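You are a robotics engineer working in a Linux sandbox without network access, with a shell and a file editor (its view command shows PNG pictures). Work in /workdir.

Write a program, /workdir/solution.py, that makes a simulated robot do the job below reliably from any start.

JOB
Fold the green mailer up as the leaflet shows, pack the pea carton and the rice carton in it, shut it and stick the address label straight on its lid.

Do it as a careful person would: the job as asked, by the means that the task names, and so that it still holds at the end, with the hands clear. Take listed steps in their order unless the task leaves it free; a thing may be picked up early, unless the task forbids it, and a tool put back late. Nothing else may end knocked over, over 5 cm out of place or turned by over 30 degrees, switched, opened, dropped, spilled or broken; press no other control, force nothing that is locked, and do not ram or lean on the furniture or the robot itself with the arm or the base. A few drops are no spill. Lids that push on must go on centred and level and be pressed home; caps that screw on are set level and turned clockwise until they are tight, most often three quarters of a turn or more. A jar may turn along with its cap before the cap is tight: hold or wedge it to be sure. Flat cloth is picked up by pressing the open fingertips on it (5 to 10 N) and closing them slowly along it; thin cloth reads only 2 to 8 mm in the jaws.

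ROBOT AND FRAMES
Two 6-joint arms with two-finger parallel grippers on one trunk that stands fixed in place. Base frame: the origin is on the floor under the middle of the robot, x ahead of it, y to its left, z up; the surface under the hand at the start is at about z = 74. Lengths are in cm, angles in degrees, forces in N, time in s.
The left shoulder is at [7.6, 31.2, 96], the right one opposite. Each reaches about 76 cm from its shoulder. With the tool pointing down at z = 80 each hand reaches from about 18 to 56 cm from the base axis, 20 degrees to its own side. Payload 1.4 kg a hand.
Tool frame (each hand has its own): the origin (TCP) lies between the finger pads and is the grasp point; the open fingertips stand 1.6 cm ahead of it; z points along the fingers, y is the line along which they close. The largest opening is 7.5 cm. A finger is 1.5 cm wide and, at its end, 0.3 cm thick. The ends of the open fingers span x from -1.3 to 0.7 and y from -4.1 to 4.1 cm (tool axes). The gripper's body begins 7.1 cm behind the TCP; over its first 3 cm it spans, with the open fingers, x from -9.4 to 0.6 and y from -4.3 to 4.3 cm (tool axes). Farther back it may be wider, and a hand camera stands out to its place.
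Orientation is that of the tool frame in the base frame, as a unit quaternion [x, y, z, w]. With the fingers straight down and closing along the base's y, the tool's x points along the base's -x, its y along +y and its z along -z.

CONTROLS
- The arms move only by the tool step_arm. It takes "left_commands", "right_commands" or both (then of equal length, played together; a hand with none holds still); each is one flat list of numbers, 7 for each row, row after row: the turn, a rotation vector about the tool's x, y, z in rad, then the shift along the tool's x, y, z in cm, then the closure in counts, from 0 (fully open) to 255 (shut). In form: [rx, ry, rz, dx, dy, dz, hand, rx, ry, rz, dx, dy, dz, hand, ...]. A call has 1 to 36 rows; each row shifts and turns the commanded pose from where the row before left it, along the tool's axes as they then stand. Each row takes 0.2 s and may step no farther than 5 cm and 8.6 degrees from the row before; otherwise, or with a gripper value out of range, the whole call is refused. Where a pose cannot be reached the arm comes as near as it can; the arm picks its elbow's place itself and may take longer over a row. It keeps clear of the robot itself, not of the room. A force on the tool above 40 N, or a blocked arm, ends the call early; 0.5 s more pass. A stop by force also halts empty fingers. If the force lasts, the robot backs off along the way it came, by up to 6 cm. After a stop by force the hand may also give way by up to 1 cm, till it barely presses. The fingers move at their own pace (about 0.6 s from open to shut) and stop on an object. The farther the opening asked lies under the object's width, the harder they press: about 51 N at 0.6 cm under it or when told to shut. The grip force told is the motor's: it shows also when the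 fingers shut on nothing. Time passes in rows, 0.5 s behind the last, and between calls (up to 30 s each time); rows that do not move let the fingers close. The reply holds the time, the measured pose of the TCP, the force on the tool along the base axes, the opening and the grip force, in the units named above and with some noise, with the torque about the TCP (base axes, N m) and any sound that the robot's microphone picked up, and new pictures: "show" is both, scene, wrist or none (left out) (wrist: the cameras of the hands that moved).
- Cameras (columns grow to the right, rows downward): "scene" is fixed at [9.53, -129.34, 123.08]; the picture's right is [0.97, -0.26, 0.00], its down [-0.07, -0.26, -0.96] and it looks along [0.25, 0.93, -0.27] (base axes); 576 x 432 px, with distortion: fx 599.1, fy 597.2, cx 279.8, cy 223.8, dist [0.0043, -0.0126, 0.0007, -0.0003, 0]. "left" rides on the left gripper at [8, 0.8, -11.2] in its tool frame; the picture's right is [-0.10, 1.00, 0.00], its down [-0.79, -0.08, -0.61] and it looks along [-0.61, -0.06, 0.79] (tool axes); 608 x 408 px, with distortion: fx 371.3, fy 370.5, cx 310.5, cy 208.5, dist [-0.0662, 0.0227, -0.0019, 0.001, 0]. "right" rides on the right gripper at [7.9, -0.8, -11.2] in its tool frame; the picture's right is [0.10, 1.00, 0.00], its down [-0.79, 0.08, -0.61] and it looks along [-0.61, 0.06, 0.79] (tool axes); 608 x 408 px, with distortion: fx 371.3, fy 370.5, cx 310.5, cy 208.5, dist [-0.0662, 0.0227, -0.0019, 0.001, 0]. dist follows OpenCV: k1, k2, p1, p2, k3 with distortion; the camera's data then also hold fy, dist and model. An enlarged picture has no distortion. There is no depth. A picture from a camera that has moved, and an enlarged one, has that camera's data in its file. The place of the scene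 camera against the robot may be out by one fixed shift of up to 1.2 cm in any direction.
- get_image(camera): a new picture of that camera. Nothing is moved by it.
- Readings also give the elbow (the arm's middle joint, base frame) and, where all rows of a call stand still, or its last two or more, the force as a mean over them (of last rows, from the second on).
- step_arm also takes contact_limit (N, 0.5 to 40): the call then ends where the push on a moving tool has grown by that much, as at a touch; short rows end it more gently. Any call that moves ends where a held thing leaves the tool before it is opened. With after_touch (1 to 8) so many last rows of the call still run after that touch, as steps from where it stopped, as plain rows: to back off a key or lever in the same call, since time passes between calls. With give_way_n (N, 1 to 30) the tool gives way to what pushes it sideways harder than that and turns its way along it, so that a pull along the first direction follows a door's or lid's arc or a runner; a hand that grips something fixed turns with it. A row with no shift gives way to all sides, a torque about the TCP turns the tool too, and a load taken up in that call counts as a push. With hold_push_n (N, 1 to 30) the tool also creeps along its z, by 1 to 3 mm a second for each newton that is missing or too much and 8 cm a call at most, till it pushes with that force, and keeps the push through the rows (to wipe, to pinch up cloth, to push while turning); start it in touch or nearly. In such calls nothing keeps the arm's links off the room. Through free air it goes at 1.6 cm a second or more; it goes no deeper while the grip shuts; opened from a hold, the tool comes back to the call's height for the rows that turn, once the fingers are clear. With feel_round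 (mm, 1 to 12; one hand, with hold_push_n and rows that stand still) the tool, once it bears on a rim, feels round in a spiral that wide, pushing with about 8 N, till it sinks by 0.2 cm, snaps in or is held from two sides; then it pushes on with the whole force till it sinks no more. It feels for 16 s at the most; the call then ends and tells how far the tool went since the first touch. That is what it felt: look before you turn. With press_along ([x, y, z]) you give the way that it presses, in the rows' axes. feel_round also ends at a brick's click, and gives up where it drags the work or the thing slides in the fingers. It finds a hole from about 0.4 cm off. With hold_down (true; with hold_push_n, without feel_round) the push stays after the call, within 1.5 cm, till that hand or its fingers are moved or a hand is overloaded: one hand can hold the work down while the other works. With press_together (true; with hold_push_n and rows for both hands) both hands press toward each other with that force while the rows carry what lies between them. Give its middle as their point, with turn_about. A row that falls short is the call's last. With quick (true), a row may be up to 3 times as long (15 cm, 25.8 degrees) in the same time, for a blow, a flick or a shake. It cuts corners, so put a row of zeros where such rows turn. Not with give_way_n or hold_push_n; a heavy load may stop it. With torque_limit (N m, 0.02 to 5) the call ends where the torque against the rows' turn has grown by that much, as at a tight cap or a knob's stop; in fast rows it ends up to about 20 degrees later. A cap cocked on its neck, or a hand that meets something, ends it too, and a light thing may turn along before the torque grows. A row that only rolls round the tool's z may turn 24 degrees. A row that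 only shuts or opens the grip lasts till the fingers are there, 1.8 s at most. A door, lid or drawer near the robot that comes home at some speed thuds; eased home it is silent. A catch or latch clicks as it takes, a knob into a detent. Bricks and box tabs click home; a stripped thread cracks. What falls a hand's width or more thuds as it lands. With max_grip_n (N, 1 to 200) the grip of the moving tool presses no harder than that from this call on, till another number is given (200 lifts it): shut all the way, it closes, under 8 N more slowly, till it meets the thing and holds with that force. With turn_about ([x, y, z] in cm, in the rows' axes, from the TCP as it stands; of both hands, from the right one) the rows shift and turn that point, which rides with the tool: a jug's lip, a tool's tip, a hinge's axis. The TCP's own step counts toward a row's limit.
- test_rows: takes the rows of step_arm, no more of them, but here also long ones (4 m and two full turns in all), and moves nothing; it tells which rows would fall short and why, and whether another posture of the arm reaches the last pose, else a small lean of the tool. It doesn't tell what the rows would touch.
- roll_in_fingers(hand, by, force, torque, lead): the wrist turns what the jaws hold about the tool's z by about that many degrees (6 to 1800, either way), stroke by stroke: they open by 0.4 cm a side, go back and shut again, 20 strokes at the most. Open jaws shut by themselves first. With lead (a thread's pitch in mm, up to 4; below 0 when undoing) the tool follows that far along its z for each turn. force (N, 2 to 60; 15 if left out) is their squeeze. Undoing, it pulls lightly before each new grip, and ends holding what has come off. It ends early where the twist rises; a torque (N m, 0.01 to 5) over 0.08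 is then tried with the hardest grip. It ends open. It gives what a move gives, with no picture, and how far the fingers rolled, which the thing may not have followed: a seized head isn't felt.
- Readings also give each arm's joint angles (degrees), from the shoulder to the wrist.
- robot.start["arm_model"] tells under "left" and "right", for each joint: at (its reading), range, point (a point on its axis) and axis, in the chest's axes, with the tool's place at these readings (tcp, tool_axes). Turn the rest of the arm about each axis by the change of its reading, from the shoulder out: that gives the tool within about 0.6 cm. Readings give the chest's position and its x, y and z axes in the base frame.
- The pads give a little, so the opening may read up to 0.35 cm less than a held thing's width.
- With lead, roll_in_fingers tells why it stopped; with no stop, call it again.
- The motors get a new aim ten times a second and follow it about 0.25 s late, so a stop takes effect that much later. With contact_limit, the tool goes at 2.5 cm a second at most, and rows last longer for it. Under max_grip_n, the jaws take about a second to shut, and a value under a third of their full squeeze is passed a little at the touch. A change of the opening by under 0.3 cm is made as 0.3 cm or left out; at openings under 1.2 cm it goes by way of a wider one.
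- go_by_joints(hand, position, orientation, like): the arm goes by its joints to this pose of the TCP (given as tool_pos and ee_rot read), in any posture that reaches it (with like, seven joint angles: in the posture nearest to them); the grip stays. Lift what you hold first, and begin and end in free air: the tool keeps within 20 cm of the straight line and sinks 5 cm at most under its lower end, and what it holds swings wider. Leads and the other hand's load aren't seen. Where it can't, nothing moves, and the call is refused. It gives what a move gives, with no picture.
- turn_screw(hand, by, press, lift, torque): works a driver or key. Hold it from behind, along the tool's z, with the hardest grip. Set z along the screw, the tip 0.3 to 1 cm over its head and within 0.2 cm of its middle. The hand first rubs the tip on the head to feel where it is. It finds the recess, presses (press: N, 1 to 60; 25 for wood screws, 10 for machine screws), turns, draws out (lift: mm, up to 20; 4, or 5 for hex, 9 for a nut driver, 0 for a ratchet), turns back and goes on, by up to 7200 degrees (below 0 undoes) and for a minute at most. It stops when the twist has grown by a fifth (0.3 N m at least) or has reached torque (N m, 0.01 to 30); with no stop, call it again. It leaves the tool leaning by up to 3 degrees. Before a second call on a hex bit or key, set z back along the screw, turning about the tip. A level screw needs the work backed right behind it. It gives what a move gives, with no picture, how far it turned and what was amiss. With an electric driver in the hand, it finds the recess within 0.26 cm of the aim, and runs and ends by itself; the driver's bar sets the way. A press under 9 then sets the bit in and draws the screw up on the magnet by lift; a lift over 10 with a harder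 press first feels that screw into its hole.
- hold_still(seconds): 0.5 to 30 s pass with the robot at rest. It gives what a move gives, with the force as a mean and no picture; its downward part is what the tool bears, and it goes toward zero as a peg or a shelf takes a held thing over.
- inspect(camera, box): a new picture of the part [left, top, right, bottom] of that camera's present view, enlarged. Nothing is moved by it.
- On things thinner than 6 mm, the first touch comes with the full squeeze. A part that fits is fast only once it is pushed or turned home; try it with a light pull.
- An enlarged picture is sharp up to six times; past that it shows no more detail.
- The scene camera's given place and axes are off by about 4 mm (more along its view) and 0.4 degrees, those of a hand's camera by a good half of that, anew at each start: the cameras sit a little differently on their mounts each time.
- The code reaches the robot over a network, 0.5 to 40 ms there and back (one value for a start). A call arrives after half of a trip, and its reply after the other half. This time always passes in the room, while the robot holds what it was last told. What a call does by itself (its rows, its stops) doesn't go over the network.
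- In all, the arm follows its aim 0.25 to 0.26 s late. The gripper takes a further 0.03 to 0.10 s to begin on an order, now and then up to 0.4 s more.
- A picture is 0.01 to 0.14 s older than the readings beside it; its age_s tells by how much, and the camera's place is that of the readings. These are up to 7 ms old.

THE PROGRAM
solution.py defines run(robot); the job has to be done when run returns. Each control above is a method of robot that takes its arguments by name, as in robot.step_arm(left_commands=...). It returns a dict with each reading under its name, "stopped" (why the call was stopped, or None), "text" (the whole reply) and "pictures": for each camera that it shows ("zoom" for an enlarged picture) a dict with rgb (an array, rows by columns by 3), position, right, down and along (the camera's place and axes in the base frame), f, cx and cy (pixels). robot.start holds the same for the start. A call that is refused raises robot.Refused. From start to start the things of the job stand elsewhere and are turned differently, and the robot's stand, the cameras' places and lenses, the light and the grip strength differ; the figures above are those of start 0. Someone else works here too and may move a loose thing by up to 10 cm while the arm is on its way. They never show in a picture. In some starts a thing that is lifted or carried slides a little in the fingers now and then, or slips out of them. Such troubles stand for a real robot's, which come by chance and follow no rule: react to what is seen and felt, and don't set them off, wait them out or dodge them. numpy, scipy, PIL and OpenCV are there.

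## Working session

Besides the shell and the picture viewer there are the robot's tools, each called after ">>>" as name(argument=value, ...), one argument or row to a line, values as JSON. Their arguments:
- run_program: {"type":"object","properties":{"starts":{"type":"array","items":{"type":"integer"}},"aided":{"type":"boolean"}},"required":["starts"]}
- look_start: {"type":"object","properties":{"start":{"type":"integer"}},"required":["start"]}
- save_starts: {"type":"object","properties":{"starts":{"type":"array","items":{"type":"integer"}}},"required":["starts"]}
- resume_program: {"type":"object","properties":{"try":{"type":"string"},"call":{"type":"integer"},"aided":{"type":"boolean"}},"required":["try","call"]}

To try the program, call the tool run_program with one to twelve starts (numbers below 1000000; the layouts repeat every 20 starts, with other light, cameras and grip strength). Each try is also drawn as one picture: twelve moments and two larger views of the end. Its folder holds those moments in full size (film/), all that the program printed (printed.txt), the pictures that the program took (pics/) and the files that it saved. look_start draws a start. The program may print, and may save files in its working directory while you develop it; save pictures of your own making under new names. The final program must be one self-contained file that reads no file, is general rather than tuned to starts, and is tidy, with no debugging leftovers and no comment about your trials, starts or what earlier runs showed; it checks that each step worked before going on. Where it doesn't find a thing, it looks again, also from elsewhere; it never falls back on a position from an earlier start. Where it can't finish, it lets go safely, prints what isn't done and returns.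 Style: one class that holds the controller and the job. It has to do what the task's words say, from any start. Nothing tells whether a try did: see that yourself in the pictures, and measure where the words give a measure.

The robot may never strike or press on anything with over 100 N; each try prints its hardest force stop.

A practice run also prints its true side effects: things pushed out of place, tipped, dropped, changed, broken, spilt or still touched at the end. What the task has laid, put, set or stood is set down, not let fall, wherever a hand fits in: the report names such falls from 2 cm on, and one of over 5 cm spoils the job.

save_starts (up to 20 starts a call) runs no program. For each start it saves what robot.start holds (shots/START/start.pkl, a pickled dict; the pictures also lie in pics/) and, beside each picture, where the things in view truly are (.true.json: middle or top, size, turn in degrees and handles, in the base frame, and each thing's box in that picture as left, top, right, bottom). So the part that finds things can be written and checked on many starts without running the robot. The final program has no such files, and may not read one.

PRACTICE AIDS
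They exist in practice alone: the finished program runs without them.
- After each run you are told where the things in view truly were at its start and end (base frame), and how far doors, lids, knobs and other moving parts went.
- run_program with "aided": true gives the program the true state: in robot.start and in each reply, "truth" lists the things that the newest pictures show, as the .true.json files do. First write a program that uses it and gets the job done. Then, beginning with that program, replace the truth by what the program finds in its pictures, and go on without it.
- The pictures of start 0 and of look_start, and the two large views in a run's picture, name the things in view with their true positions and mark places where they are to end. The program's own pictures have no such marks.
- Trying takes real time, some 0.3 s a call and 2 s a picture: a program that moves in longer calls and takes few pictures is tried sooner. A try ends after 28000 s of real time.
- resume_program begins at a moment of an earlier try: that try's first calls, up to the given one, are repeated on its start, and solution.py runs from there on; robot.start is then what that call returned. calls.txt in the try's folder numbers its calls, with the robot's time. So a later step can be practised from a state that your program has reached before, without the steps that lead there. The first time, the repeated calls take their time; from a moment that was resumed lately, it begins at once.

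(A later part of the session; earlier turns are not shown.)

>>> run_program(
  starts=[444,445,446,447,448,449,450,451,452,455,456,462],
)

```text
start 444: the program ran to its end; ended at 762 s after 350 calls; force stops 0; side effects: none; picture: runs/127_start444/film.png
truly, at the start (base frame, cm): green mailer middle [38.8, -15.7, 74.1], turned -68.0 degrees; pea carton middle [46.8, 37.7, 76.3], turned 165.0 degrees; green mailer inside top [39.2, -15.6, 74.3], turned -68.0 degrees; rice carton middle [43.4, 27.3, 76.3], turned 158.0 degrees; address label middle [36.8, -47.6, 82.4], turned -98.0 degrees; green mailer front wall middle [30.7, -19.0, 74.1], turned to 0.0 degrees (shut 90.0, open 0.0); green mailer left front ear middle [26.0, -7.2, 74.1], turned to -0.0 degrees (shut 90.0, open 0.0); green mailer left outer wall middle [34.0, -3.7, 74.1], turned to 0.0 degrees (shut 90.0, open 0.0); green mailer left wall top middle [32.8, -0.9, 74.1], turned to 0.0 degrees (shut 90.0, open 0.0); green mailer left inner wall middle [31.7, 1.8, 74.1], turned to 0.0 degrees (shut 90.0, open 0.0); green mailer back wall middle [47.0, -12.4, 74.1], turned to -0.0 degrees (shut 90.0, open 0.0); green mailer left back ear middle [42.1, -0.7, 74.1], turned to 0.0 degrees (shut 90.0, open 0.0); green mailer right front ear middle [35.6, -30.7, 74.1], turned to -0.0 degrees (shut 90.0, open 0.0); green mailer right outer wall middle [43.7, -27.8, 74.1], turned to 0.0 degrees (shut 90.0, open 0.0); green mailer right wall top middle [44.8, -30.5, 74.1], turned to 0.0 degrees (shut 90.0, open 0.0); green mailer right back ear middle [51.6, -24.2, 74.1], turned to 0.0 degrees (shut 90.0, open 0.0)
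truly, at the end (base frame, cm): green mailer middle [42.8, -5.9, 74.1], turned -89.0 degrees; address label middle [43.8, -7.9, 79.5], turned -87.0 degrees; green mailer right wall top middle [43.1, -15.9, 79.5], turned to 90.0 degrees (shut 90.0, open 0.0); green mailer left wall top middle [42.6, 4.2, 79.5], turned to 88.7 degrees (shut 90.0, open 0.0); green mailer right outer wall middle [43.1, -16.2, 76.8], turned to 89.5 degrees (shut 90.0, open 0.0); green mailer right lid wing middle [43.0, -15.0, 77.3], turned to 91.1 degrees (shut 90.0, open 0.0); green mailer right inner wall middle [43.0, -15.5, 76.8], turned to 89.3 degrees (shut 90.0, open 0.0); green mailer left outer wall middle [42.6, 4.5, 76.8], turned to 89.5 degrees (shut 90.0, open 0.0); green mailer left lid wing middle [42.6, 3.3, 77.3], turned to 90.4 degrees (shut 90.0, open 0.0); green mailer left inner wall middle [42.6, 3.8, 76.9], turned to 90.5 degrees (shut 90.0, open 0.0); green mailer lid middle [42.9, -5.9, 79.2], turned to 91.1 degrees (shut 90.0, open 0.0); green mailer front wall middle [36.6, -6.0, 76.8], turned to 89.3 degrees (shut 90.0, open 0.0); green mailer tuck flap middle [37.0, -6.0, 76.7], turned to 88.4 degrees (shut 90.0, open 0.0); parcel goods board middle [45.1, 32.5, 75.9], turned 162.0 degrees; green mailer back wall middle [48.9, -5.7, 76.8], turned to 91.1 degrees (shut 90.0, open 0.0); label feeder middle [40.5, -48.2, 78.6], turned -98.0 degrees
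truly, parts that move: green mailer front wall turns from 90 (shut) to 0 (open) degrees: 0 at the start, 0 to 144.4 on the way, 89.3 at the end; green mailer left front ear turns from 90 (shut) to 0 (open) degrees: -0 at the start, -23 to 144.1 on the way, 89.5 at the end; green mailer left outer wall turns from 90 (shut) to 0 (open) degrees: 0 at the start, 0 to 90.5 on the way, 89.5 at the end; green mailer left wall top turns from 90 (shut) to 0 (open) degrees: 0 at the start, -0.2 to 98.5 on the way, 88.7 at the end; green mailer left inner wall turns from 90 (shut) to 0 (open) degrees: 0 at the start, -1.8 to 106 on the way, 90.5 at the end; green mailer back wall turns from 90 (shut) to 0 (open) degrees: -0 at the start, -0 to 149.1 on the way, 91.1 at the end; green mailer left back ear turns from 90 (shut) to 0 (open) degrees: 0 at the start, -32.9 to 147.4 on the way, 89.5 at the end; green mailer right front ear turns from 90 (shut) to 0 (open) degrees: -0 at the start, -23 to 146.5 on the way, 89.5 at the end

start 445: the program ran to its end; ended at 1114 s after 527 calls; force stops 1, the hardest at 40 N; side effects: none; picture: runs/127_start445/film.png
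truly, at the start (base frame, cm): green mailer middle [43.8, 0.2, 74.1], turned -121.0 degrees; pea carton middle [38.6, 35.6, 76.3], turned -95.0 degrees; green mailer inside top [44.2, 0.0, 74.3], turned -121.0 degrees; rice carton middle [49.5, 34.0, 76.3], turned -102.0 degrees; address label middle [40.7, -31.2, 82.4], turned -94.0 degrees; label feeder middle [44.3, -31.5, 78.6], turned -94.0 degrees; parcel label board middle [49.2, -31.8, 75.9], turned -94.0 degrees; parcel goods board middle [44.1, 34.8, 75.9], turned -98.0 degrees; green mailer right inner wall middle [34.0, -16.0, 74.1], turned to 0.0 degrees (shut 90.0, open 0.0); green mailer right wall top middle [35.6, -13.5, 74.1], turned to 0.0 degrees (shut 90.0, open 0.0); green mailer right back ear middle [44.7, -15.1, 74.1], turned to 0.0 degrees (shut 90.0, open 0.0); green mailer right outer wall middle [37.1, -10.9, 74.1], turned to 0.0 degrees (shut 90.0, open 0.0); green mailer right lid wing middle [53.2, -18.4, 74.1], turned to 0.0 degrees (shut 90.0, open 0.0); green mailer right front ear middle [29.8, -6.2, 74.1], turned to -0.0 degrees (shut 90.0, open 0.0)
truly, at the end (base frame, cm): green mailer middle [41.2, 0.0, 74.1], turned -90.0 degrees; address label middle [42.3, -2.1, 79.4], turned -91.0 degrees; green mailer right wall top middle [41.1, -10.0, 79.5], turned to 90.2 degrees (shut 90.0, open 0.0); green mailer left wall top middle [41.2, 10.0, 79.5], turned to 88.7 degrees (shut 90.0, open 0.0); green mailer right outer wall middle [41.1, -10.4, 76.8], turned to 89.5 degrees (shut 90.0, open 0.0); green mailer right lid wing middle [41.1, -9.1, 77.3], turned to 92.5 degrees (shut 90.0, open 0.0); green mailer left outer wall middle [41.2, 10.3, 76.8], turned to 89.5 degrees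 (shut 90.0, open 0.0); green mailer right inner wall middle [41.1, -9.7, 76.8], turned to 89.0 degrees (shut 90.0, open 0.0); green mailer left lid wing middle [41.2, 9.1, 77.3], turned to 91.1 degrees (shut 90.0, open 0.0); green mailer left inner wall middle [41.2, 9.6, 76.9], turned to 90.6 degrees (shut 90.0, open 0.0); label feeder middle [44.4, -31.5, 78.6], turned -94.0 degrees; green mailer lid middle [41.3, 0.0, 79.2], turned to 91.4 degrees (shut 90.0, open 0.0); green mailer front wall middle [35.0, 0.0, 76.8], turned to 89.4 degrees (shut 90.0, open 0.0); green mailer tuck flap middle [35.3, 0.0, 76.7], turned to 88.1 degrees (shut 90.0, open 0.0); parcel goods board middle [44.1, 34.8, 75.9], turned -98.0 degrees; parcel label board middle [49.3, -31.8, 75.9], turned -94.0 degrees
truly, parts that move: green mailer right inner wall turns from 90 (shut) to 0 (open) degrees: 0 at the start, -1.4 to 104.3 on the way, 89 at the end; green mailer right wall top turns from 90 (shut) to 0 (open) degrees: 0 at the start, -0.2 to 99.5 on the way, 90.2 at the end; green mailer right back ear turns from 90 (shut) to 0 (open) degrees: 0 at the start, -43.7 to 145.3 on the way, 89.5 at the end; green mailer right outer wall turns from 90 (shut) to 0 (open) degrees: 0 at the start, 0 to 90.5 on the way, 89.5 at the end; green mailer right lid wing turns from 90 (shut) to 0 (open) degrees: 0 at the start, -5.1 to 164.3 on the way, 92.5 at the end; green mailer right front ear turns from 90 (shut) to 0 (open) degrees: -0 at the start, -13.1 to 148.2 on the way, 89.5 at the end; green mailer left front ear turns from 90 (shut) to 0 (open) degrees: -0 at the start, -13.1 to 144.3 on the way, 89.5 at the end; green mailer front wall turns from 90 (shut) to 0 (open) degrees: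 0 at the start, 0 to 140.9 on the way, 89.4 at the end

start 446: the program ran to its end; ended at 790 s after 359 calls; force stops 0; side effects: none; picture: runs/127_start446/film.png
truly, at the start (base frame, cm): green mailer middle [38.0, 4.1, 74.1], turned -94.0 degrees; pea carton middle [44.1, 50.2, 76.3], turned -154.0 degrees; green mailer inside top [38.4, 4.1, 74.3], turned -94.0 degrees; rice carton middle [48.4, 40.1, 76.3], turned -161.0 degrees; address label middle [34.8, -32.7, 82.4], turned -98.0 degrees; label feeder middle [38.5, -33.3, 78.6], turned -98.0 degrees; parcel label board middle [43.3, -34.0, 75.9], turned -98.0 degrees; parcel goods board middle [46.3, 45.1, 75.9], turned -157.0 degrees; green mailer right inner wall middle [36.5, -14.8, 74.1], turned to 0.0 degrees (shut 90.0, open 0.0); green mailer right wall top middle [36.8, -11.8, 74.1], turned to 0.0 degrees (shut 90.0, open 0.0); green mailer right outer wall middle [37.0, -8.9, 74.1], turned to 0.0 degrees (shut 90.0, open 0.0); green mailer right front ear middle [28.4, -7.9, 74.1], turned to -0.0 degrees (shut 90.0, open 0.0); green mailer left inner wall middle [39.4, 23.0, 74.1], turned to 0.0 degrees (shut 90.0, open 0.0); green mailer left front ear middle [30.3, 17.4, 74.1], turned to -0.0 degrees (shut 90.0, open 0.0); green mailer right back ear middle [45.7, -9.2, 74.1], turned to 0.0 degrees (shut 90.0, open 0.0); green mailer left wall top middle [39.2, 20.0, 74.1], turned to 0.0 degrees (shut 90.0, open 0.0)
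truly, at the end (base frame, cm): address label middle [42.8, -3.1, 79.4], turned -89.0 degrees; green mailer left wall top middle [42.6, 9.0, 79.5], turned to 88.7 degrees (shut 90.0, open 0.0); green mailer right wall top middle [42.5, -11.1, 79.5], turned to 90.3 degrees (shut 90.0, open 0.0); green mailer left outer wall middle [42.6, 9.3, 76.8], turned to 89.5 degrees (shut 90.0, open 0.0); green mailer left lid wing middle [42.5, 8.1, 77.3], turned to 89.6 degrees (shut 90.0, open 0.0); green mailer left inner wall middle [42.6, 8.6, 76.9], turned to 90.6 degrees (shut 90.0, open 0.0); green mailer right outer wall middle [42.5, -11.4, 76.8], turned to 89.5 degrees (shut 90.0, open 0.0); green mailer right lid wing middle [42.5, -10.2, 77.3], turned to 92.9 degrees (shut 90.0, open 0.0); green mailer right inner wall middle [42.5, -10.7, 76.8], turned to 88.9 degrees (shut 90.0, open 0.0); label feeder middle [38.4, -33.4, 78.6], turned -98.0 degrees; green mailer lid middle [42.6, -1.1, 79.2], turned to 91.1 degrees (shut 90.0, open 0.0); parcel label board middle [43.3, -34.1, 75.9], turned -98.0 degrees; green mailer front wall middle [36.4, -1.1, 76.8], turned to 89.3 degrees (shut 90.0, open 0.0); green mailer tuck flap middle [36.7, -1.1, 76.7], turned to 88.4 degrees (shut 90.0, open 0.0); green mailer back wall middle [48.7, -1.1, 76.8], turned to 91.1 degrees (shut 90.0, open 0.0); parcel goods board middle [46.3, 45.1, 75.9], turned -157.0 degrees
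truly, parts that move: green mailer right inner wall turns from 90 (shut) to 0 (open) degrees: 0 at the start, -0.8 to 109.3 on the way, 88.9 at the end; green mailer right wall top turns from 90 (shut) to 0 (open) degrees: 0 at the start, -0.8 to 99.2 on the way, 90.3 at the end; green mailer right outer wall turns from 90 (shut) to 0 (open) degrees: 0 at the start, 0 to 90.5 on the way, 89.5 at the end; green mailer right front ear turns from 90 (shut) to 0 (open) degrees: -0 at the start, -24.9 to 152.2 on the way, 89.5 at the end; green mailer left inner wall turns from 90 (shut) to 0 (open) degrees: 0 at the start, -1 to 106.1 on the way, 90.6 at the end; green mailer left front ear turns from 90 (shut) to 0 (open) degrees: -0 at the start, -24.9 to 145.6 on the way, 89.5 at the end; green mailer right back ear turns from 90 (shut) to 0 (open) degrees: 0 at the start, -67.2 to 148 on the way, 89.5 at the end; green mailer left wall top turns from 90 (shut) to 0 (open) degrees: 0 at the start, -0.2 to 99.1 on the way, 88.7 at the end

start 447: the program ran to its end; ended at 822 s after 397 calls; force stops 0; side effects: none; picture: runs/127_start447/film.png
truly, at the start (base frame, cm): green mailer middle [35.3, -3.7, 74.1], turned -147.0 degrees; pea carton middle [40.9, 38.5, 76.3], turned 138.0 degrees; green mailer inside top [35.5, -4.1, 74.3], turned -147.0 degrees; rice carton middle [33.2, 30.7, 76.3], turned 131.0 degrees; address label middle [36.1, -44.1, 82.4], turned -85.0 degrees; green mailer right back ear middle [29.3, -17.9, 74.1], turned to 0.0 degrees (shut 90.0, open 0.0); green mailer right outer wall middle [24.4, -10.8, 74.1], turned to 0.0 degrees (shut 90.0, open 0.0); green mailer back wall middle [40.1, -11.2, 74.1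], turned to -0.0 degrees (shut 90.0, open 0.0); green mailer right wall top middle [21.9, -12.4, 74.1], turned to 0.0 degrees (shut 90.0, open 0.0); green mailer left front ear middle [41.3, 10.4, 74.1], turned to -0.0 degrees (shut 90.0, open 0.0); green mailer right inner wall middle [19.4, -14.0, 74.1], turned to 0.0 degrees (shut 90.0, open 0.0); green mailer right lid wing middle [35.5, -24.6, 74.1], turned to 0.0 degrees (shut 90.0, open 0.0); green mailer right front ear middle [19.9, -3.3, 74.1], turned to -0.0 degrees (shut 90.0, open 0.0); parcel goods board middle [37.0, 34.6, 75.9], turned 135.0 degrees; green mailer lid middle [44.8, -18.4, 74.1], turned to 0.0 degrees (shut 90.0, open 0.0); green mailer front wall middle [30.6, 3.6, 74.1], turned to 0.0 degrees (shut 90.0, open 0.0)
truly, at the end (base frame, cm): green mailer middle [41.6, -4.4, 74.1], turned -88.0 degrees; address label middle [42.2, -6.6, 79.4], turned -86.0 degrees; green mailer left wall top middle [41.1, 5.6, 79.5], turned to 90.0 degrees (shut 90.0, open 0.0); green mailer right wall top middle [42.0, -14.4, 79.4], turned to 90.8 degrees (shut 90.0, open 0.0); green mailer left outer wall middle [41.1, 5.9, 76.8], turned to 89.5 degrees (shut 90.0, open 0.0); green mailer left lid wing middle [41.1, 4.7, 77.3], turned to 91.0 degrees (shut 90.0, open 0.0); green mailer left inner wall middle [41.1, 5.2, 76.8], turned to 89.2 degrees (shut 90.0, open 0.0); green mailer right outer wall middle [42.0, -14.8, 76.8], turned to 89.5 degrees (shut 90.0, open 0.0); green mailer right lid wing middle [41.9, -13.6, 77.3], turned to 89.4 degrees (shut 90.0, open 0.0); green mailer right inner wall middle [42.0, -14.1, 76.8], turned to 88.4 degrees (shut 90.0, open 0.0); green mailer lid middle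 [41.6, -4.4, 79.2], turned to 91.4 degrees (shut 90.0, open 0.0); label feeder middle [39.8, -43.8, 78.6], turned -85.0 degrees; green mailer front wall middle [35.4, -4.7, 76.8], turned to 89.4 degrees (shut 90.0, open 0.0); green mailer tuck flap middle [35.7, -4.7, 76.7], turned to 88.1 degrees (shut 90.0, open 0.0); parcel goods board middle [37.0, 34.6, 75.9], turned 135.0 degrees; green mailer back wall middle [47.7, -4.2, 76.8], turned to 90.8 degrees (shut 90.0, open 0.0)
truly, parts that move: green mailer right back ear turns from 90 (shut) to 0 (open) degrees: 0 at the start, -45.7 to 144.2 on the way, 89.5 at the end; green mailer right outer wall turns from 90 (shut) to 0 (open) degrees: 0 at the start, 0 to 90.5 on the way, 89.5 at the end; green mailer back wall turns from 90 (shut) to 0 (open) degrees: -0 at the start, -0 to 152.4 on the way, 90.8 at the end; green mailer right wall top turns from 90 (shut) to 0 (open) degrees: 0 at the start, -0.4 to 99.4 on the way, 90.8 at the end; green mailer left front ear turns from 90 (shut) to 0 (open) degrees: -0 at the start, -26.1 to 145.7 on the way, 89.5 at the end; green mailer right inner wall turns from 90 (shut) to 0 (open) degrees: 0 at the start, -1.2 to 104.7 on the way, 88.4 at the end; green mailer right lid wing turns from 90 (shut) to 0 (open) degrees: 0 at the start, -6.2 to 158.9 on the way, 89.4 at the end; green mailer right front ear turns from 90 (shut) to 0 (open) degrees: -0 at the start, -26.1 to 148.9 on the way, 89.5 at the end

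start 448: the program ran to its end; ended at 890 s after 454 calls; force stops 0; side effects: parcel label is still touched; picture: runs/127_start448/film.png
truly, at the start (base frame, cm): green mailer middle [37.6, 8.4, 74.1], turned -75.0 degrees; pea carton middle [43.3, 40.2, 76.3], turned 82.0 degrees; green mailer inside top [38.0, 8.5, 74.3], turned -75.0 degrees; rice carton middle [32.5, 42.3, 76.3], turned 75.0 degrees; address label middle [29.2, -31.1, 82.4], turned -91.0 degrees; green mailer right front ear middle [32.4, -6.1, 74.1], turned to -0.0 degrees (shut 90.0, open 0.0); green mailer front wall middle [29.1, 6.1, 74.1], turned to 0.0 degrees (shut 90.0, open 0.0); green mailer right outer wall middle [40.9, -4.2, 74.1], turned to 0.0 degrees (shut 90.0, open 0.0); green mailer right wall top middle [41.7, -7.1, 74.1], turned to 0.0 degrees (shut 90.0, open 0.0); green mailer left inner wall middle [32.8, 26.6, 74.1], turned to 0.0 degrees (shut 90.0, open 0.0); green mailer right inner wall middle [42.4, -9.9, 74.1], turned to 0.0 degrees (shut 90.0, open 0.0); green mailer left wall top middle [33.5, 23.8, 74.1], turned to 0.0 degrees (shut 90.0, open 0.0); green mailer left outer wall middle [34.3, 20.9, 74.1], turned to 0.0 degrees (shut 90.0, open 0.0); parcel goods board middle [37.9, 41.3, 75.9], turned 79.0 degrees; green mailer left front ear middle [26.0, 18.4, 74.1], turned to -0.0 degrees (shut 90.0, open 0.0); green mailer right back ear middle [49.2, -1.7, 74.1], turned to 0.0 degrees (shut 90.0, open 0.0)
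truly, at the end (base frame, cm): green mailer middle [40.9, 1.7, 74.1], turned -88.0 degrees; address label middle [42.6, -16.2, 90.1], turned 87.0 degrees; green mailer left wall top middle [40.5, 11.7, 79.5], turned to 90.0 degrees (shut 90.0, open 0.0); green mailer right wall top middle [41.3, -8.3, 79.5], turned to 88.2 degrees (shut 90.0, open 0.0); green mailer left outer wall middle [40.4, 12.0, 76.8], turned to 89.5 degrees (shut 90.0, open 0.0); green mailer right outer wall middle [41.3, -8.7, 76.8], turned to 89.5 degrees (shut 90.0, open 0.0); green mailer left lid wing middle [40.4, 10.8, 77.3], turned to 90.4 degrees (shut 90.0, open 0.0); green mailer right lid wing middle [41.2, -7.5, 77.3], turned to 91.7 degrees (shut 90.0, open 0.0); green mailer left inner wall middle [40.5, 11.3, 76.8], turned to 89.2 degrees (shut 90.0, open 0.0); green mailer right inner wall middle [41.3, -8.0, 76.9], turned to 91.0 degrees (shut 90.0, open 0.0); label feeder middle [32.9, -31.2, 78.6], turned -91.0 degrees; parcel label board middle [37.8, -31.2, 75.9], turned -91.0 degrees; green mailer lid middle [40.9, 1.7, 79.2], turned to 91.0 degrees (shut 90.0, open 0.0); green mailer front wall middle [34.7, 1.4, 76.8], turned to 89.2 degrees (shut 90.0, open 0.0); green mailer tuck flap middle [35.0, 1.4, 76.7], turned to 88.5 degrees (shut 90.0, open 0.0); green mailer back wall middle [47.0, 1.9, 76.8], turned to 91.2 degrees (shut 90.0, open 0.0)
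truly, parts that move: green mailer right front ear turns from 90 (shut) to 0 (open) degrees: -0 at the start, -26.1 to 147.7 on the way, 89.5 at the end; green mailer front wall turns from 90 (shut) to 0 (open) degrees: 0 at the start, 0 to 145.5 on the way, 89.2 at the end; green mailer right outer wall turns from 90 (shut) to 0 (open) degrees: 0 at the start, 0 to 90.5 on the way, 89.5 at the end; green mailer right wall top turns from 90 (shut) to 0 (open) degrees: 0 at the start, -0.2 to 99.4 on the way, 88.2 at the end; green mailer left inner wall turns from 90 (shut) to 0 (open) degrees: 0 at the start, -2 to 109 on the way, 89.2 at the end; green mailer right inner wall turns from 90 (shut) to 0 (open) degrees: 0 at the start, -1.1 to 110.2 on the way, 91 at the end; green mailer left wall top turns from 90 (shut) to 0 (open) degrees: 0 at the start, -0.3 to 98.8 on the way, 90 at the end; green mailer left outer wall turns from 90 (shut) to 0 (open) degrees: 0 at the start, 0 to 90.5 on the way, 89.5 at the end
Not finished: the label is not stuck on (the step failed each time); the steps after that are not done.

start 449: the program ran to its end; ended at 821 s after 391 calls; force stops 0; side effects: none; picture: runs/127_start449/film.png
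truly, at the start (base frame, cm): green mailer middle [36.7, -9.1, 74.1], turned -88.0 degrees; pea carton middle [38.0, 37.3, 76.3], turned 162.0 degrees; green mailer inside top [37.1, -9.1, 74.3], turned -88.0 degrees; rice carton middle [34.1, 27.0, 76.3], turned 155.0 degrees; address label middle [34.0, -52.8, 82.4], turned -65.0 degrees; green mailer right outer wall middle [37.1, -22.1, 74.1], turned to 0.0 degrees (shut 90.0, open 0.0); green mailer right wall top middle [37.2, -25.1, 74.1], turned to 0.0 degrees (shut 90.0, open 0.0); green mailer right front ear middle [28.4, -22.1, 74.1], turned to -0.0 degrees (shut 90.0, open 0.0); green mailer right inner wall middle [37.3, -28.0, 74.1], turned to 0.0 degrees (shut 90.0, open 0.0); green mailer front wall middle [27.9, -9.4, 74.1], turned to 0.0 degrees (shut 90.0, open 0.0); green mailer right back ear middle [45.7, -21.5, 74.1], turned to 0.0 degrees (shut 90.0, open 0.0); green mailer back wall middle [45.5, -8.8, 74.1], turned to -0.0 degrees (shut 90.0, open 0.0); green mailer left front ear middle [27.6, 3.3, 74.1], turned to -0.0 degrees (shut 90.0, open 0.0); green mailer left inner wall middle [36.0, 9.8, 74.1], turned to 0.0 degrees (shut 90.0, open 0.0); green mailer left wall top middle [36.1, 6.9, 74.1], turned to 0.0 degrees (shut 90.0, open 0.0); green mailer right lid wing middle [54.7, -19.7, 74.1], turned to 0.0 degrees (shut 90.0, open 0.0)
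truly, at the end (base frame, cm): green mailer middle [41.5, -7.5, 74.1], turned -87.0 degrees; address label middle [42.2, -9.9, 79.4], turned -87.0 degrees; green mailer left wall top middle [41.0, 2.5, 79.5], turned to 88.8 degrees (shut 90.0, open 0.0); green mailer right wall top middle [42.0, -17.5, 79.5], turned to 90.0 degrees (shut 90.0, open 0.0); green mailer left outer wall middle [41.0, 2.9, 76.8], turned to 89.5 degrees (shut 90.0, open 0.0); green mailer right outer wall middle [42.0, -17.8, 76.8], turned to 89.5 degrees (shut 90.0, open 0.0); green mailer left lid wing middle [41.0, 1.7, 77.3], turned to 90.2 degrees (shut 90.0, open 0.0); green mailer right lid wing middle [41.9, -16.6, 77.3], turned to 91.5 degrees (shut 90.0, open 0.0); green mailer left inner wall middle [41.0, 2.2, 76.9], turned to 90.4 degrees (shut 90.0, open 0.0); green mailer right inner wall middle [42.0, -17.1, 76.8], turned to 89.3 degrees (shut 90.0, open 0.0); green mailer lid middle [41.6, -7.5, 79.2], turned to 91.4 degrees (shut 90.0, open 0.0); green mailer front wall middle [35.3, -7.8, 76.8], turned to 89.4 degrees (shut 90.0, open 0.0); green mailer tuck flap middle [35.6, -7.8, 76.7], turned to 88.0 degrees (shut 90.0, open 0.0); green mailer back wall middle [47.6, -7.1, 76.8], turned to 90.8 degrees (shut 90.0, open 0.0); parcel goods board middle [36.1, 32.2, 75.9], turned 159.0 degrees; label feeder middle [37.3, -51.3, 78.6], turned -65.0 degrees
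truly, parts that move: green mailer right outer wall turns from 90 (shut) to 0 (open) degrees: 0 at the start, 0 to 90.5 on the way, 89.5 at the end; green mailer right wall top turns from 90 (shut) to 0 (open) degrees: 0 at the start, -0.3 to 99.4 on the way, 90 at the end; green mailer right front ear turns from 90 (shut) to 0 (open) degrees: -0 at the start, -22.3 to 145.3 on the way, 89.5 at the end; green mailer right inner wall turns from 90 (shut) to 0 (open) degrees: 0 at the start, -1.5 to 111 on the way, 89.3 at the end; green mailer front wall turns from 90 (shut) to 0 (open) degrees: 0 at the start, 0 to 144.1 on the way, 89.4 at the end; green mailer right back ear turns from 90 (shut) to 0 (open) degrees: 0 at the start, -37.9 to 144.4 on the way, 89.5 at the end; green mailer back wall turns from 90 (shut) to 0 (open) degrees: -0 at the start, -0 to 150.4 on the way, 90.8 at the end; green mailer left front ear turns from 90 (shut) to 0 (open) degrees: -0 at the start, -22.3 to 149.5 on the way, 89.5 at the end

start 450: the program ran to its end; ended at 821 s after 390 calls; force stops 0; side effects: none; picture: runs/127_start450/film.png
truly, at the start (base frame, cm): green mailer middle [40.4, -1.9, 74.1], turned -114.0 degrees; pea carton middle [37.6, 34.1, 76.3], turned -84.0 degrees; green mailer inside top [40.8, -2.1, 74.3], turned -114.0 degrees; rice carton middle [48.6, 34.7, 76.3], turned -91.0 degrees; address label middle [40.6, -35.3, 82.4], turned -80.0 degrees; green mailer right front ear middle [27.4, -10.1, 74.1], turned to -0.0 degrees (shut 90.0, open 0.0); green mailer right outer wall middle [35.2, -13.8, 74.1], turned to 0.0 degrees (shut 90.0, open 0.0); green mailer right wall top middle [34.0, -16.6, 74.1],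 turned to 0.0 degrees (shut 90.0, open 0.0); green mailer right inner wall middle [32.9, -19.3, 74.1], turned to 0.0 degrees (shut 90.0, open 0.0); green mailer front wall middle [32.4, 1.6, 74.1], turned to 0.0 degrees (shut 90.0, open 0.0); green mailer left front ear middle [37.5, 13.2, 74.1], turned to -0.0 degrees (shut 90.0, open 0.0); green mailer right back ear middle [43.3, -17.0, 74.1], turned to 0.0 degrees (shut 90.0, open 0.0); green mailer back wall middle [48.5, -5.4, 74.1], turned to -0.0 degrees (shut 90.0, open 0.0); green mailer left outer wall middle [45.6, 10.0, 74.1], turned to 0.0 degrees (shut 90.0, open 0.0); green mailer left wall top middle [46.8, 12.7, 74.1], turned to 0.0 degrees (shut 90.0, open 0.0); green mailer left inner wall middle [48.0, 15.4, 74.1], turned to 0.0 degrees (shut 90.0, open 0.0)
truly, at the end (base frame, cm): green mailer middle [41.7, -2.1, 74.1], turned -88.0 degrees; address label middle [42.6, -4.3, 79.4], turned -85.0 degrees; green mailer right wall top middle [42.1, -12.1, 79.5], turned to 88.6 degrees (shut 90.0, open 0.0); green mailer left wall top middle [41.3, 7.9, 79.5], turned to 87.7 degrees (shut 90.0, open 0.0); green mailer right outer wall middle [42.1, -12.4, 76.8], turned to 89.5 degrees (shut 90.0, open 0.0); green mailer right lid wing middle [42.0, -11.2, 77.3], turned to 92.9 degrees (shut 90.0, open 0.0); green mailer right inner wall middle [42.0, -11.7, 76.9], turned to 90.6 degrees (shut 90.0, open 0.0); green mailer left outer wall middle [41.3, 8.3, 76.8], turned to 89.5 degrees (shut 90.0, open 0.0); green mailer left lid wing middle [41.3, 7.1, 77.3], turned to 91.0 degrees (shut 90.0, open 0.0); green mailer left inner wall middle [41.3, 7.6, 76.9], turned to 91.5 degrees (shut 90.0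, open 0.0); label feeder middle [44.3, -34.7, 78.6], turned -80.0 degrees; green mailer lid middle [41.8, -2.1, 79.2], turned to 91.4 degrees (shut 90.0, open 0.0); parcel label board middle [49.1, -33.9, 75.9], turned -80.0 degrees; green mailer front wall middle [35.5, -2.3, 76.8], turned to 89.4 degrees (shut 90.0, open 0.0); green mailer tuck flap middle [35.8, -2.3, 76.7], turned to 88.1 degrees (shut 90.0, open 0.0); green mailer back wall middle [47.8, -1.8, 76.8], turned to 90.8 degrees (shut 90.0, open 0.0)
truly, parts that move: green mailer right front ear turns from 90 (shut) to 0 (open) degrees: -0 at the start, -19 to 147.2 on the way, 89.5 at the end; green mailer right outer wall turns from 90 (shut) to 0 (open) degrees: 0 at the start, 0 to 90.5 on the way, 89.5 at the end; green mailer right wall top turns from 90 (shut) to 0 (open) degrees: 0 at the start, -0.3 to 99 on the way, 88.6 at the end; green mailer right inner wall turns from 90 (shut) to 0 (open) degrees: 0 at the start, -1.5 to 110.5 on the way, 90.6 at the end; green mailer front wall turns from 90 (shut) to 0 (open) degrees: 0 at the start, 0 to 142.9 on the way, 89.4 at the end; green mailer left front ear turns from 90 (shut) to 0 (open) degrees: -0 at the start, -19 to 147.6 on the way, 89.5 at the end; green mailer right back ear turns from 90 (shut) to 0 (open) degrees: 0 at the start, -74.2 to 153.6 on the way, 89.5 at the end; green mailer back wall turns from 90 (shut) to 0 (open) degrees: -0 at the start, -0 to 160.9 on the way, 90.8 at the end

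start 451: the program ran to its end; ended at 785 s after 366 calls; force stops 0; side effects: none; picture: runs/127_start451/film.png
truly, at the start (base frame, cm): green mailer middle [47.0, -12.1, 74.1], turned -62.0 degrees; pea carton middle [47.7, 35.8, 76.3], turned -155.0 degrees; green mailer inside top [47.4, -11.9, 74.3], turned -62.0 degrees; rice carton middle [51.9, 25.6, 76.3], turned -162.0 degrees; address label middle [39.5, -47.9, 82.4], turned -90.0 degrees; green mailer left inner wall middle [38.3, 4.7, 74.1], turned to 0.0 degrees (shut 90.0, open 0.0); green mailer left wall top middle [39.6, 2.1, 74.1], turned to 0.0 degrees (shut 90.0, open 0.0); green mailer left outer wall middle [41.0, -0.6, 74.1], turned to 0.0 degrees (shut 90.0, open 0.0); green mailer left front ear middle [33.5, -4.9, 74.1], turned to -0.0 degrees (shut 90.0, open 0.0); green mailer left back ear middle [48.8, 3.2, 74.1], turned to 0.0 degrees (shut 90.0, open 0.0); green mailer front wall middle [39.3, -16.2, 74.1], turned to 0.0 degrees (shut 90.0, open 0.0); green mailer left lid wing middle [57.5, 5.9, 74.1], turned to 0.0 degrees (shut 90.0, open 0.0); green mailer right front ear middle [45.2, -27.4, 74.1], turned to -0.0 degrees (shut 90.0, open 0.0); parcel goods board middle [49.8, 30.7, 75.9], turned -158.0 degrees; green mailer back wall middle [54.8, -8.0, 74.1], turned to -0.0 degrees (shut 90.0, open 0.0); green mailer right outer wall middle [53.1, -23.6, 74.1], turned to 0.0 degrees (shut 90.0, open 0.0)
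truly, at the end (base frame, cm): green mailer middle [41.8, -5.4, 74.1], turned -87.0 degrees; address label middle [43.2, -7.4, 79.5], turned -87.0 degrees; green mailer right wall top middle [42.4, -15.4, 79.5], turned to 87.3 degrees (shut 90.0, open 0.0); green mailer left wall top middle [41.3, 4.6, 79.5], turned to 85.0 degrees (shut 90.0, open 0.0); green mailer right outer wall middle [42.4, -15.8, 76.8], turned to 89.5 degrees (shut 90.0, open 0.0); green mailer left outer wall middle [41.3, 4.9, 76.8], turned to 89.5 degrees (shut 90.0, open 0.0); green mailer right lid wing middle [42.3, -14.6, 77.3], turned to 91.5 degrees (shut 90.0, open 0.0); green mailer left lid wing middle [41.3, 3.8, 77.3], turned to 89.4 degrees (shut 90.0, open 0.0); green mailer right inner wall middle [42.3, -15.0, 76.9], turned to 92.0 degrees (shut 90.0, open 0.0); green mailer left inner wall middle [41.3, 4.2, 76.9], turned to 94.2 degrees (shut 90.0, open 0.0); green mailer lid middle [41.9, -5.4, 79.2], turned to 91.3 degrees (shut 90.0, open 0.0); green mailer front wall middle [35.7, -5.7, 76.8], turned to 89.4 degrees (shut 90.0, open 0.0); green mailer tuck flap middle [36.0, -5.7, 76.7], turned to 88.2 degrees (shut 90.0, open 0.0); green mailer back wall middle [47.9, -5.1, 76.8], turned to 90.9 degrees (shut 90.0, open 0.0); parcel goods board middle [49.8, 30.7, 75.9], turned -158.0 degrees; label feeder middle [43.3, -47.9, 78.6], turned -90.0 degrees
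truly, parts that move: green mailer left inner wall turns from 90 (shut) to 0 (open) degrees: 0 at the start, -1.2 to 98.6 on the way, 94.2 at the end; green mailer left wall top turns from 90 (shut) to 0 (open) degrees: 0 at the start, -0.1 to 99.3 on the way, 85 at the end; green mailer left outer wall turns from 90 (shut) to 0 (open) degrees: 0 at the start, 0 to 90.5 on the way, 89.5 at the end; green mailer left front ear turns from 90 (shut) to 0 (open) degrees: -0 at the start, -28.1 to 145.6 on the way, 89.5 at the end; green mailer left back ear turns from 90 (shut) to 0 (open) degrees: 0 at the start, -43.8 to 149.4 on the way, 89.5 at the end; green mailer front wall turns from 90 (shut) to 0 (open) degrees: 0 at the start, 0 to 146.8 on the way, 89.4 at the end; green mailer left lid wing turns from 90 (shut) to 0 (open) degrees: 0 at the start, -11.3 to 159.5 on the way, 89.4 at the end; green mailer right front ear turns from 90 (shut) to 0 (open) degrees: -0 at the start, -28.1 to 145.9 on the way, 89.5 at the end

start 452: the program ran to its end; ended at 843 s after 406 calls; force stops 2, the hardest at 40 N; side effects: none; picture: runs/127_start452/film.png
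truly, at the start (base frame, cm): green mailer middle [47.8, -8.0, 74.1], turned -114.0 degrees; pea carton middle [52.0, 28.8, 76.3], turned -85.0 degrees; green mailer inside top [48.2, -8.2, 74.3], turned -114.0 degrees; rice carton middle [63.0, 29.1, 76.3], turned -92.0 degrees; address label middle [48.2, -39.6, 82.4], turned -85.0 degrees; green mailer right front ear middle [34.8, -16.1, 74.1], turned to -0.0 degrees (shut 90.0, open 0.0); green mailer right wall top middle [41.4, -22.6, 74.1], turned to 0.0 degrees (shut 90.0, open 0.0); green mailer right outer wall middle [42.6, -19.9, 74.1], turned to 0.0 degrees (shut 90.0, open 0.0); green mailer right inner wall middle [40.2, -25.3, 74.1], turned to 0.0 degrees (shut 90.0, open 0.0); green mailer front wall middle [39.8, -4.4, 74.1], turned to 0.0 degrees (shut 90.0, open 0.0); green mailer right back ear middle [50.6, -23.1, 74.1], turned to 0.0 degrees (shut 90.0, open 0.0); green mailer back wall middle [55.9, -11.6, 74.1], turned to -0.0 degrees (shut 90.0, open 0.0); green mailer left front ear middle [45.0, 7.1, 74.1], turned to -0.0 degrees (shut 90.0, open 0.0); label feeder middle [51.9, -39.3, 78.6], turned -85.0 degrees; green mailer left outer wall middle [53.1, 3.9, 74.1], turned to 0.0 degrees (shut 90.0, open 0.0); green mailer right lid wing middle [59.5, -25.3, 74.1], turned to 0.0 degrees (shut 90.0, open 0.0)
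truly, at the end (base frame, cm): green mailer middle [42.4, -4.3, 74.1], turned -92.0 degrees; address label middle [43.0, -6.4, 79.4], turned -92.0 degrees; green mailer right wall top middle [42.0, -14.3, 79.5], turned to 89.9 degrees (shut 90.0, open 0.0); green mailer left wall top middle [42.7, 5.7, 79.5], turned to 89.3 degrees (shut 90.0, open 0.0); green mailer right outer wall middle [42.0, -14.7, 76.8], turned to 89.5 degrees (shut 90.0, open 0.0); green mailer right lid wing middle [42.0, -13.4, 77.3], turned to 92.9 degrees (shut 90.0, open 0.0); green mailer right inner wall middle [42.0, -14.0, 76.8], turned to 89.4 degrees (shut 90.0, open 0.0); green mailer left outer wall middle [42.7, 6.0, 76.8], turned to 89.5 degrees (shut 90.0, open 0.0); green mailer left lid wing middle [42.6, 4.9, 77.3], turned to 89.4 degrees (shut 90.0, open 0.0); green mailer left inner wall middle [42.7, 5.3, 76.9], turned to 89.9 degrees (shut 90.0, open 0.0); green mailer lid middle [42.4, -4.3, 79.2], turned to 91.1 degrees (shut 90.0, open 0.0); label feeder middle [51.9, -39.3, 78.6], turned -85.0 degrees; green mailer front wall middle [36.2, -4.1, 76.8], turned to 89.3 degrees (shut 90.0, open 0.0); green mailer tuck flap middle [36.5, -4.1, 76.7], turned to 88.4 degrees (shut 90.0, open 0.0); green mailer back wall middle [48.5, -4.5, 76.8], turned to 91.1 degrees (shut 90.0, open 0.0); parcel goods board middle [57.5, 29.0, 75.9], turned -88.0 degrees
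truly, parts that move: green mailer right front ear turns from 90 (shut) to 0 (open) degrees: -0 at the start, -27.1 to 148.7 on the way, 89.5 at the end; green mailer right wall top turns from 90 (shut) to 0 (open) degrees: 0 at the start, -0.6 to 99.4 on the way, 89.9 at the end; green mailer right outer wall turns from 90 (shut) to 0 (open) degrees: 0 at the start, 0 to 90.5 on the way, 89.5 at the end; green mailer right inner wall turns from 90 (shut) to 0 (open) degrees: 0 at the start, -2.4 to 108.2 on the way, 89.4 at the end; green mailer front wall turns from 90 (shut) to 0 (open) degrees: 0 at the start, 0 to 145.9 on the way, 89.3 at the end; green mailer right back ear turns from 90 (shut) to 0 (open) degrees: 0 at the start, -66.7 to 147.8 on the way, 89.5 at the end; green mailer back wall turns from 90 (shut) to 0 (open) degrees: -0 at the start, -0 to 158.5 on the way, 91.1 at the end; green mailer left front ear turns from 90 (shut) to 0 (open) degrees: -0 at the start, -27.1 to 146.4 on the way, 89.5 at the end

start 455: the program ran to its end; ended at 838 s after 387 calls; force stops 0; side effects: none; picture: runs/127_start455/film.png
truly, at the start (base frame, cm): green mailer middle [37.7, -6.8, 74.1], turned -95.0 degrees; pea carton middle [41.6, 26.0, 76.3], turned -85.0 degrees; green mailer inside top [38.1, -6.9, 74.3], turned -95.0 degrees; rice carton middle [52.6, 26.4, 76.3], turned -92.0 degrees; address label middle [39.0, -48.0, 82.4], turned -83.0 degrees; green mailer right front ear middle [27.9, -18.6, 74.1], turned to -0.0 degrees (shut 90.0, open 0.0); green mailer front wall middle [29.0, -6.0, 74.1], turned to 0.0 degrees (shut 90.0, open 0.0); green mailer right outer wall middle [36.5, -19.8, 74.1], turned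 to 0.0 degrees (shut 90.0, open 0.0); green mailer right wall top middle [36.2, -22.7, 74.1], turned to 0.0 degrees (shut 90.0, open 0.0); green mailer right inner wall middle [35.9, -25.7, 74.1], turned to 0.0 degrees (shut 90.0, open 0.0); green mailer right back ear middle [45.1, -20.3, 74.1], turned to 0.0 degrees (shut 90.0, open 0.0); green mailer left front ear middle [30.3, 6.7, 74.1], turned to -0.0 degrees (shut 90.0, open 0.0); green mailer back wall middle [46.5, -7.7, 74.1], turned to -0.0 degrees (shut 90.0, open 0.0); green mailer left outer wall middle [38.9, 6.1, 74.1], turned to 0.0 degrees (shut 90.0, open 0.0); green mailer left wall top middle [39.2, 9.1, 74.1], turned to 0.0 degrees (shut 90.0, open 0.0); green mailer left inner wall middle [39.5, 12.0, 74.1], turned to 0.0 degrees (shut 90.0, open 0.0)
truly, at the end (base frame, cm): green mailer middle [41.5, -3.8, 74.1], turned -93.0 degrees; address label middle [42.0, -5.5, 79.4], turned -93.0 degrees; green mailer left wall top middle [42.1, 6.2, 79.5], turned to 89.6 degrees (shut 90.0, open 0.0); green mailer right wall top middle [40.9, -13.8, 79.5], turned to 90.3 degrees (shut 90.0, open 0.0); green mailer left outer wall middle [42.1, 6.6, 76.8], turned to 89.5 degrees (shut 90.0, open 0.0); green mailer left lid wing middle [42.0, 5.3, 77.3], turned to 91.9 degrees (shut 90.0, open 0.0); green mailer right outer wall middle [40.9, -14.1, 76.8], turned to 89.5 degrees (shut 90.0, open 0.0); green mailer left inner wall middle [42.0, 5.8, 76.9], turned to 89.6 degrees (shut 90.0, open 0.0); green mailer right lid wing middle [40.9, -12.9, 77.3], turned to 92.5 degrees (shut 90.0, open 0.0); green mailer right inner wall middle [40.9, -13.4, 76.8], turned to 88.9 degrees (shut 90.0, open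 0.0); parcel goods board middle [47.1, 26.2, 75.9], turned -88.0 degrees; green mailer lid middle [41.5, -3.8, 79.2], turned to 91.2 degrees (shut 90.0, open 0.0); green mailer front wall middle [35.3, -3.4, 76.8], turned to 89.4 degrees (shut 90.0, open 0.0); green mailer tuck flap middle [35.6, -3.4, 76.7], turned to 88.3 degrees (shut 90.0, open 0.0); green mailer back wall middle [47.6, -4.1, 76.8], turned to 91.0 degrees (shut 90.0, open 0.0); label feeder middle [42.7, -47.6, 78.6], turned -83.0 degrees
truly, parts that move: green mailer right front ear turns from 90 (shut) to 0 (open) degrees: -0 at the start, -26.1 to 149.6 on the way, 89.5 at the end; green mailer front wall turns from 90 (shut) to 0 (open) degrees: 0 at the start, 0 to 145.5 on the way, 89.4 at the end; green mailer right outer wall turns from 90 (shut) to 0 (open) degrees: 0 at the start, 0 to 90.5 on the way, 89.5 at the end; green mailer right wall top turns from 90 (shut) to 0 (open) degrees: 0 at the start, -0.4 to 99.4 on the way, 90.3 at the end; green mailer right inner wall turns from 90 (shut) to 0 (open) degrees: 0 at the start, -1.3 to 106.3 on the way, 88.9 at the end; green mailer right back ear turns from 90 (shut) to 0 (open) degrees: 0 at the start, -68.5 to 152.6 on the way, 89.5 at the end; green mailer left front ear turns from 90 (shut) to 0 (open) degrees: -0 at the start, -26.1 to 142.2 on the way, 89.5 at the end; green mailer back wall turns from 90 (shut) to 0 (open) degrees: -0 at the start, -0 to 159 on the way, 91 at the end

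start 456: the program ran to its end; ended at 836 s after 410 calls; force stops 1, the hardest at 40 N; side effects: none; picture: runs/127_start456/film.png
truly, at the start (base frame, cm): green mailer middle [42.4, -5.4, 74.1], turned -112.0 degrees; pea carton middle [46.8, 26.4, 76.3], turned -91.0 degrees; green mailer inside top [42.8, -5.5, 74.3], turned -112.0 degrees; rice carton middle [57.8, 25.7, 76.3], turned -98.0 degrees; address label middle [42.6, -47.6, 82.4], turned -83.0 degrees; green mailer right front ear middle [29.6, -13.8, 74.1], turned to -0.0 degrees (shut 90.0, open 0.0); green mailer right outer wall middle [37.5, -17.4, 74.1], turned to 0.0 degrees (shut 90.0, open 0.0); green mailer right wall top middle [36.4, -20.2, 74.1], turned to 0.0 degrees (shut 90.0, open 0.0); green mailer right inner wall middle [35.3, -22.9, 74.1], turned to 0.0 degrees (shut 90.0, open 0.0); green mailer front wall middle [34.3, -2.0, 74.1], turned to 0.0 degrees (shut 90.0, open 0.0); green mailer right back ear middle [45.7, -20.4, 74.1], turned to 0.0 degrees (shut 90.0, open 0.0); green mailer left front ear middle [39.2, 9.7, 74.1], turned to -0.0 degrees (shut 90.0, open 0.0); green mailer back wall middle [50.6, -8.7, 74.1], turned to -0.0 degrees (shut 90.0, open 0.0); green mailer left wall top middle [48.5, 9.4, 74.1], turned to 0.0 degrees (shut 90.0, open 0.0); green mailer left outer wall middle [47.4, 6.7, 74.1], turned to 0.0 degrees (shut 90.0, open 0.0); green mailer left inner wall middle [49.6, 12.1, 74.1], turned to 0.0 degrees (shut 90.0, open 0.0)
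truly, at the end (base frame, cm): green mailer middle [41.6, -4.1, 74.1], turned -87.0 degrees; address label middle [42.8, -6.0, 79.4], turned -91.0 degrees; green mailer right wall top middle [42.2, -14.1, 79.5], turned to 87.7 degrees (shut 90.0, open 0.0); green mailer left wall top middle [41.0, 5.9, 79.5], turned to 88.2 degrees (shut 90.0, open 0.0); green mailer right outer wall middle [42.2, -14.5, 76.8], turned to 89.5 degrees (shut 90.0, open 0.0); green mailer right lid wing middle [42.1, -13.3, 77.3], turned to 91.2 degrees (shut 90.0, open 0.0); green mailer left outer wall middle [41.0, 6.2, 76.8], turned to 89.5 degrees (shut 90.0, open 0.0); green mailer right inner wall middle [42.2, -13.8, 76.9], turned to 91.5 degrees (shut 90.0, open 0.0); green mailer left lid wing middle [41.0, 5.0, 77.3], turned to 90.8 degrees (shut 90.0, open 0.0); green mailer left inner wall middle [41.0, 5.5, 76.9], turned to 91.0 degrees (shut 90.0, open 0.0); green mailer lid middle [41.7, -4.1, 79.2], turned to 91.2 degrees (shut 90.0, open 0.0); green mailer front wall middle [35.4, -4.5, 76.8], turned to 89.4 degrees (shut 90.0, open 0.0); green mailer tuck flap middle [35.7, -4.5, 76.7], turned to 88.4 degrees (shut 90.0, open 0.0); green mailer back wall middle [47.7, -3.8, 76.8], turned to 91.0 degrees (shut 90.0, open 0.0); parcel goods board middle [52.3, 26.1, 75.9], turned -94.0 degrees; label feeder middle [46.3, -47.2, 78.6], turned -83.0 degrees
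truly, parts that move: green mailer right front ear turns from 90 (shut) to 0 (open) degrees: -0 at the start, -31.5 to 145.6 on the way, 89.5 at the end; green mailer right outer wall turns from 90 (shut) to 0 (open) degrees: 0 at the start, 0 to 90.5 on the way, 89.5 at the end; green mailer right wall top turns from 90 (shut) to 0 (open) degrees: 0 at the start, -0.3 to 99.4 on the way, 87.7 at the end; green mailer right inner wall turns from 90 (shut) to 0 (open) degrees: 0 at the start, -0.6 to 111.2 on the way, 91.5 at the end; green mailer front wall turns from 90 (shut) to 0 (open) degrees: 0 at the start, 0 to 147.5 on the way, 89.4 at the end; green mailer right back ear turns from 90 (shut) to 0 (open) degrees: 0 at the start, -30.9 to 149.4 on the way, 89.5 at the end; green mailer left front ear turns from 90 (shut) to 0 (open) degrees: -0 at the start, -31.5 to 149.4 on the way, 89.5 at the end; green mailer back wall turns from 90 (shut) to 0 (open) degrees: -0 at the start, -0 to 148.7 on the way, 91 at the end

start 462: the program ran to its end; ended at 886 s after 441 calls; force stops 2, the hardest at 40 N; side effects: none; picture: runs/127_start462/film.png
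truly, at the start (base frame, cm): green mailer middle [48.4, -8.8, 74.1], turned -129.0 degrees; pea carton middle [51.5, 21.0, 76.3], turned -82.0 degrees; green mailer inside top [48.7, -9.1, 74.3], turned -129.0 degrees; rice carton middle [62.4, 22.0, 76.3], turned -89.0 degrees; address label middle [46.7, -54.3, 82.4], turned -76.0 degrees; green mailer right inner wall middle [36.4, -23.5, 74.1], turned to 0.0 degrees (shut 90.0, open 0.0); green mailer right wall top middle [38.2, -21.2, 74.1], turned to 0.0 degrees (shut 90.0, open 0.0); green mailer right outer wall middle [40.1, -18.9, 74.1], turned to 0.0 degrees (shut 90.0, open 0.0); green mailer right front ear middle [33.6, -13.2, 74.1], turned to -0.0 degrees (shut 90.0, open 0.0); green mailer right back ear middle [47.0, -24.2, 74.1], turned to 0.0 degrees (shut 90.0, open 0.0); green mailer front wall middle [41.6, -3.3, 74.1], turned to 0.0 degrees (shut 90.0, open 0.0); green mailer right lid wing middle [55.0, -28.6, 74.1], turned to 0.0 degrees (shut 90.0, open 0.0); green mailer back wall middle [55.2, -14.4, 74.1], turned to -0.0 degrees (shut 90.0, open 0.0); green mailer lid middle [61.9, -19.9, 74.1], turned to 0.0 degrees (shut 90.0, open 0.0); label feeder middle [50.3, -53.4, 78.6], turned -76.0 degrees; green mailer left front ear middle [49.7, 6.5, 74.1], turned to -0.0 degrees (shut 90.0, open 0.0)
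truly, at the end (base frame, cm): green mailer middle [43.5, -6.7, 74.1], turned -89.0 degrees; address label middle [44.2, -8.4, 79.4], turned -88.0 degrees; green mailer left wall top middle [43.3, 3.3, 79.5], turned to 89.2 degrees (shut 90.0, open 0.0); green mailer right wall top middle [43.7, -16.7, 79.4], turned to 90.8 degrees (shut 90.0, open 0.0); green mailer left outer wall middle [43.3, 3.7, 76.8], turned to 89.5 degrees (shut 90.0, open 0.0); green mailer left lid wing middle [43.3, 2.5, 77.3], turned to 90.8 degrees (shut 90.0, open 0.0); green mailer left inner wall middle [43.4, 3.0, 76.9], turned to 90.0 degrees (shut 90.0, open 0.0); green mailer right outer wall middle [43.7, -17.0, 76.8], turned to 89.5 degrees (shut 90.0, open 0.0); green mailer right lid wing middle [43.6, -15.9, 77.3], turned to 90.4 degrees (shut 90.0, open 0.0); green mailer right inner wall middle [43.7, -16.3, 76.8], turned to 88.4 degrees (shut 90.0, open 0.0); green mailer lid middle [43.6, -6.7, 79.2], turned to 91.1 degrees (shut 90.0, open 0.0); green mailer front wall middle [37.4, -6.8, 76.8], turned to 89.3 degrees (shut 90.0, open 0.0); green mailer tuck flap middle [37.7, -6.8, 76.7], turned to 88.4 degrees (shut 90.0, open 0.0); green mailer back wall middle [49.6, -6.6, 76.8], turned to 91.1 degrees (shut 90.0, open 0.0); parcel goods board middle [56.9, 21.8, 75.9], turned -86.0 degrees; label feeder middle [50.3, -53.4, 78.6], turned -75.0 degrees
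truly, parts that move: green mailer right inner wall turns from 90 (shut) to 0 (open) degrees: 0 at the start, -0.6 to 103.5 on the way, 88.4 at the end; green mailer right wall top turns from 90 (shut) to 0 (open) degrees: 0 at the start, -0.3 to 99.5 on the way, 90.8 at the end; green mailer right outer wall turns from 90 (shut) to 0 (open) degrees: 0 at the start, -0.1 to 90.5 on the way, 89.5 at the end; green mailer right front ear turns from 90 (shut) to 0 (open) degrees: -0 at the start, -28.2 to 147 on the way, 89.5 at the end; green mailer right back ear turns from 90 (shut) to 0 (open) degrees: 0 at the start, -30.9 to 145.5 on the way, 89.5 at the end; green mailer front wall turns from 90 (shut) to 0 (open) degrees: 0 at the start, 0 to 146.8 on the way, 89.3 at the end; green mailer right lid wing turns from 90 (shut) to 0 (open) degrees: 0 at the start, -3.3 to 160.3 on the way, 90.4 at the end; green mailer back wall turns from 90 (shut) to 0 (open) degrees: -0 at the start, -0 to 148.7 on the way, 91.1 at the end
```

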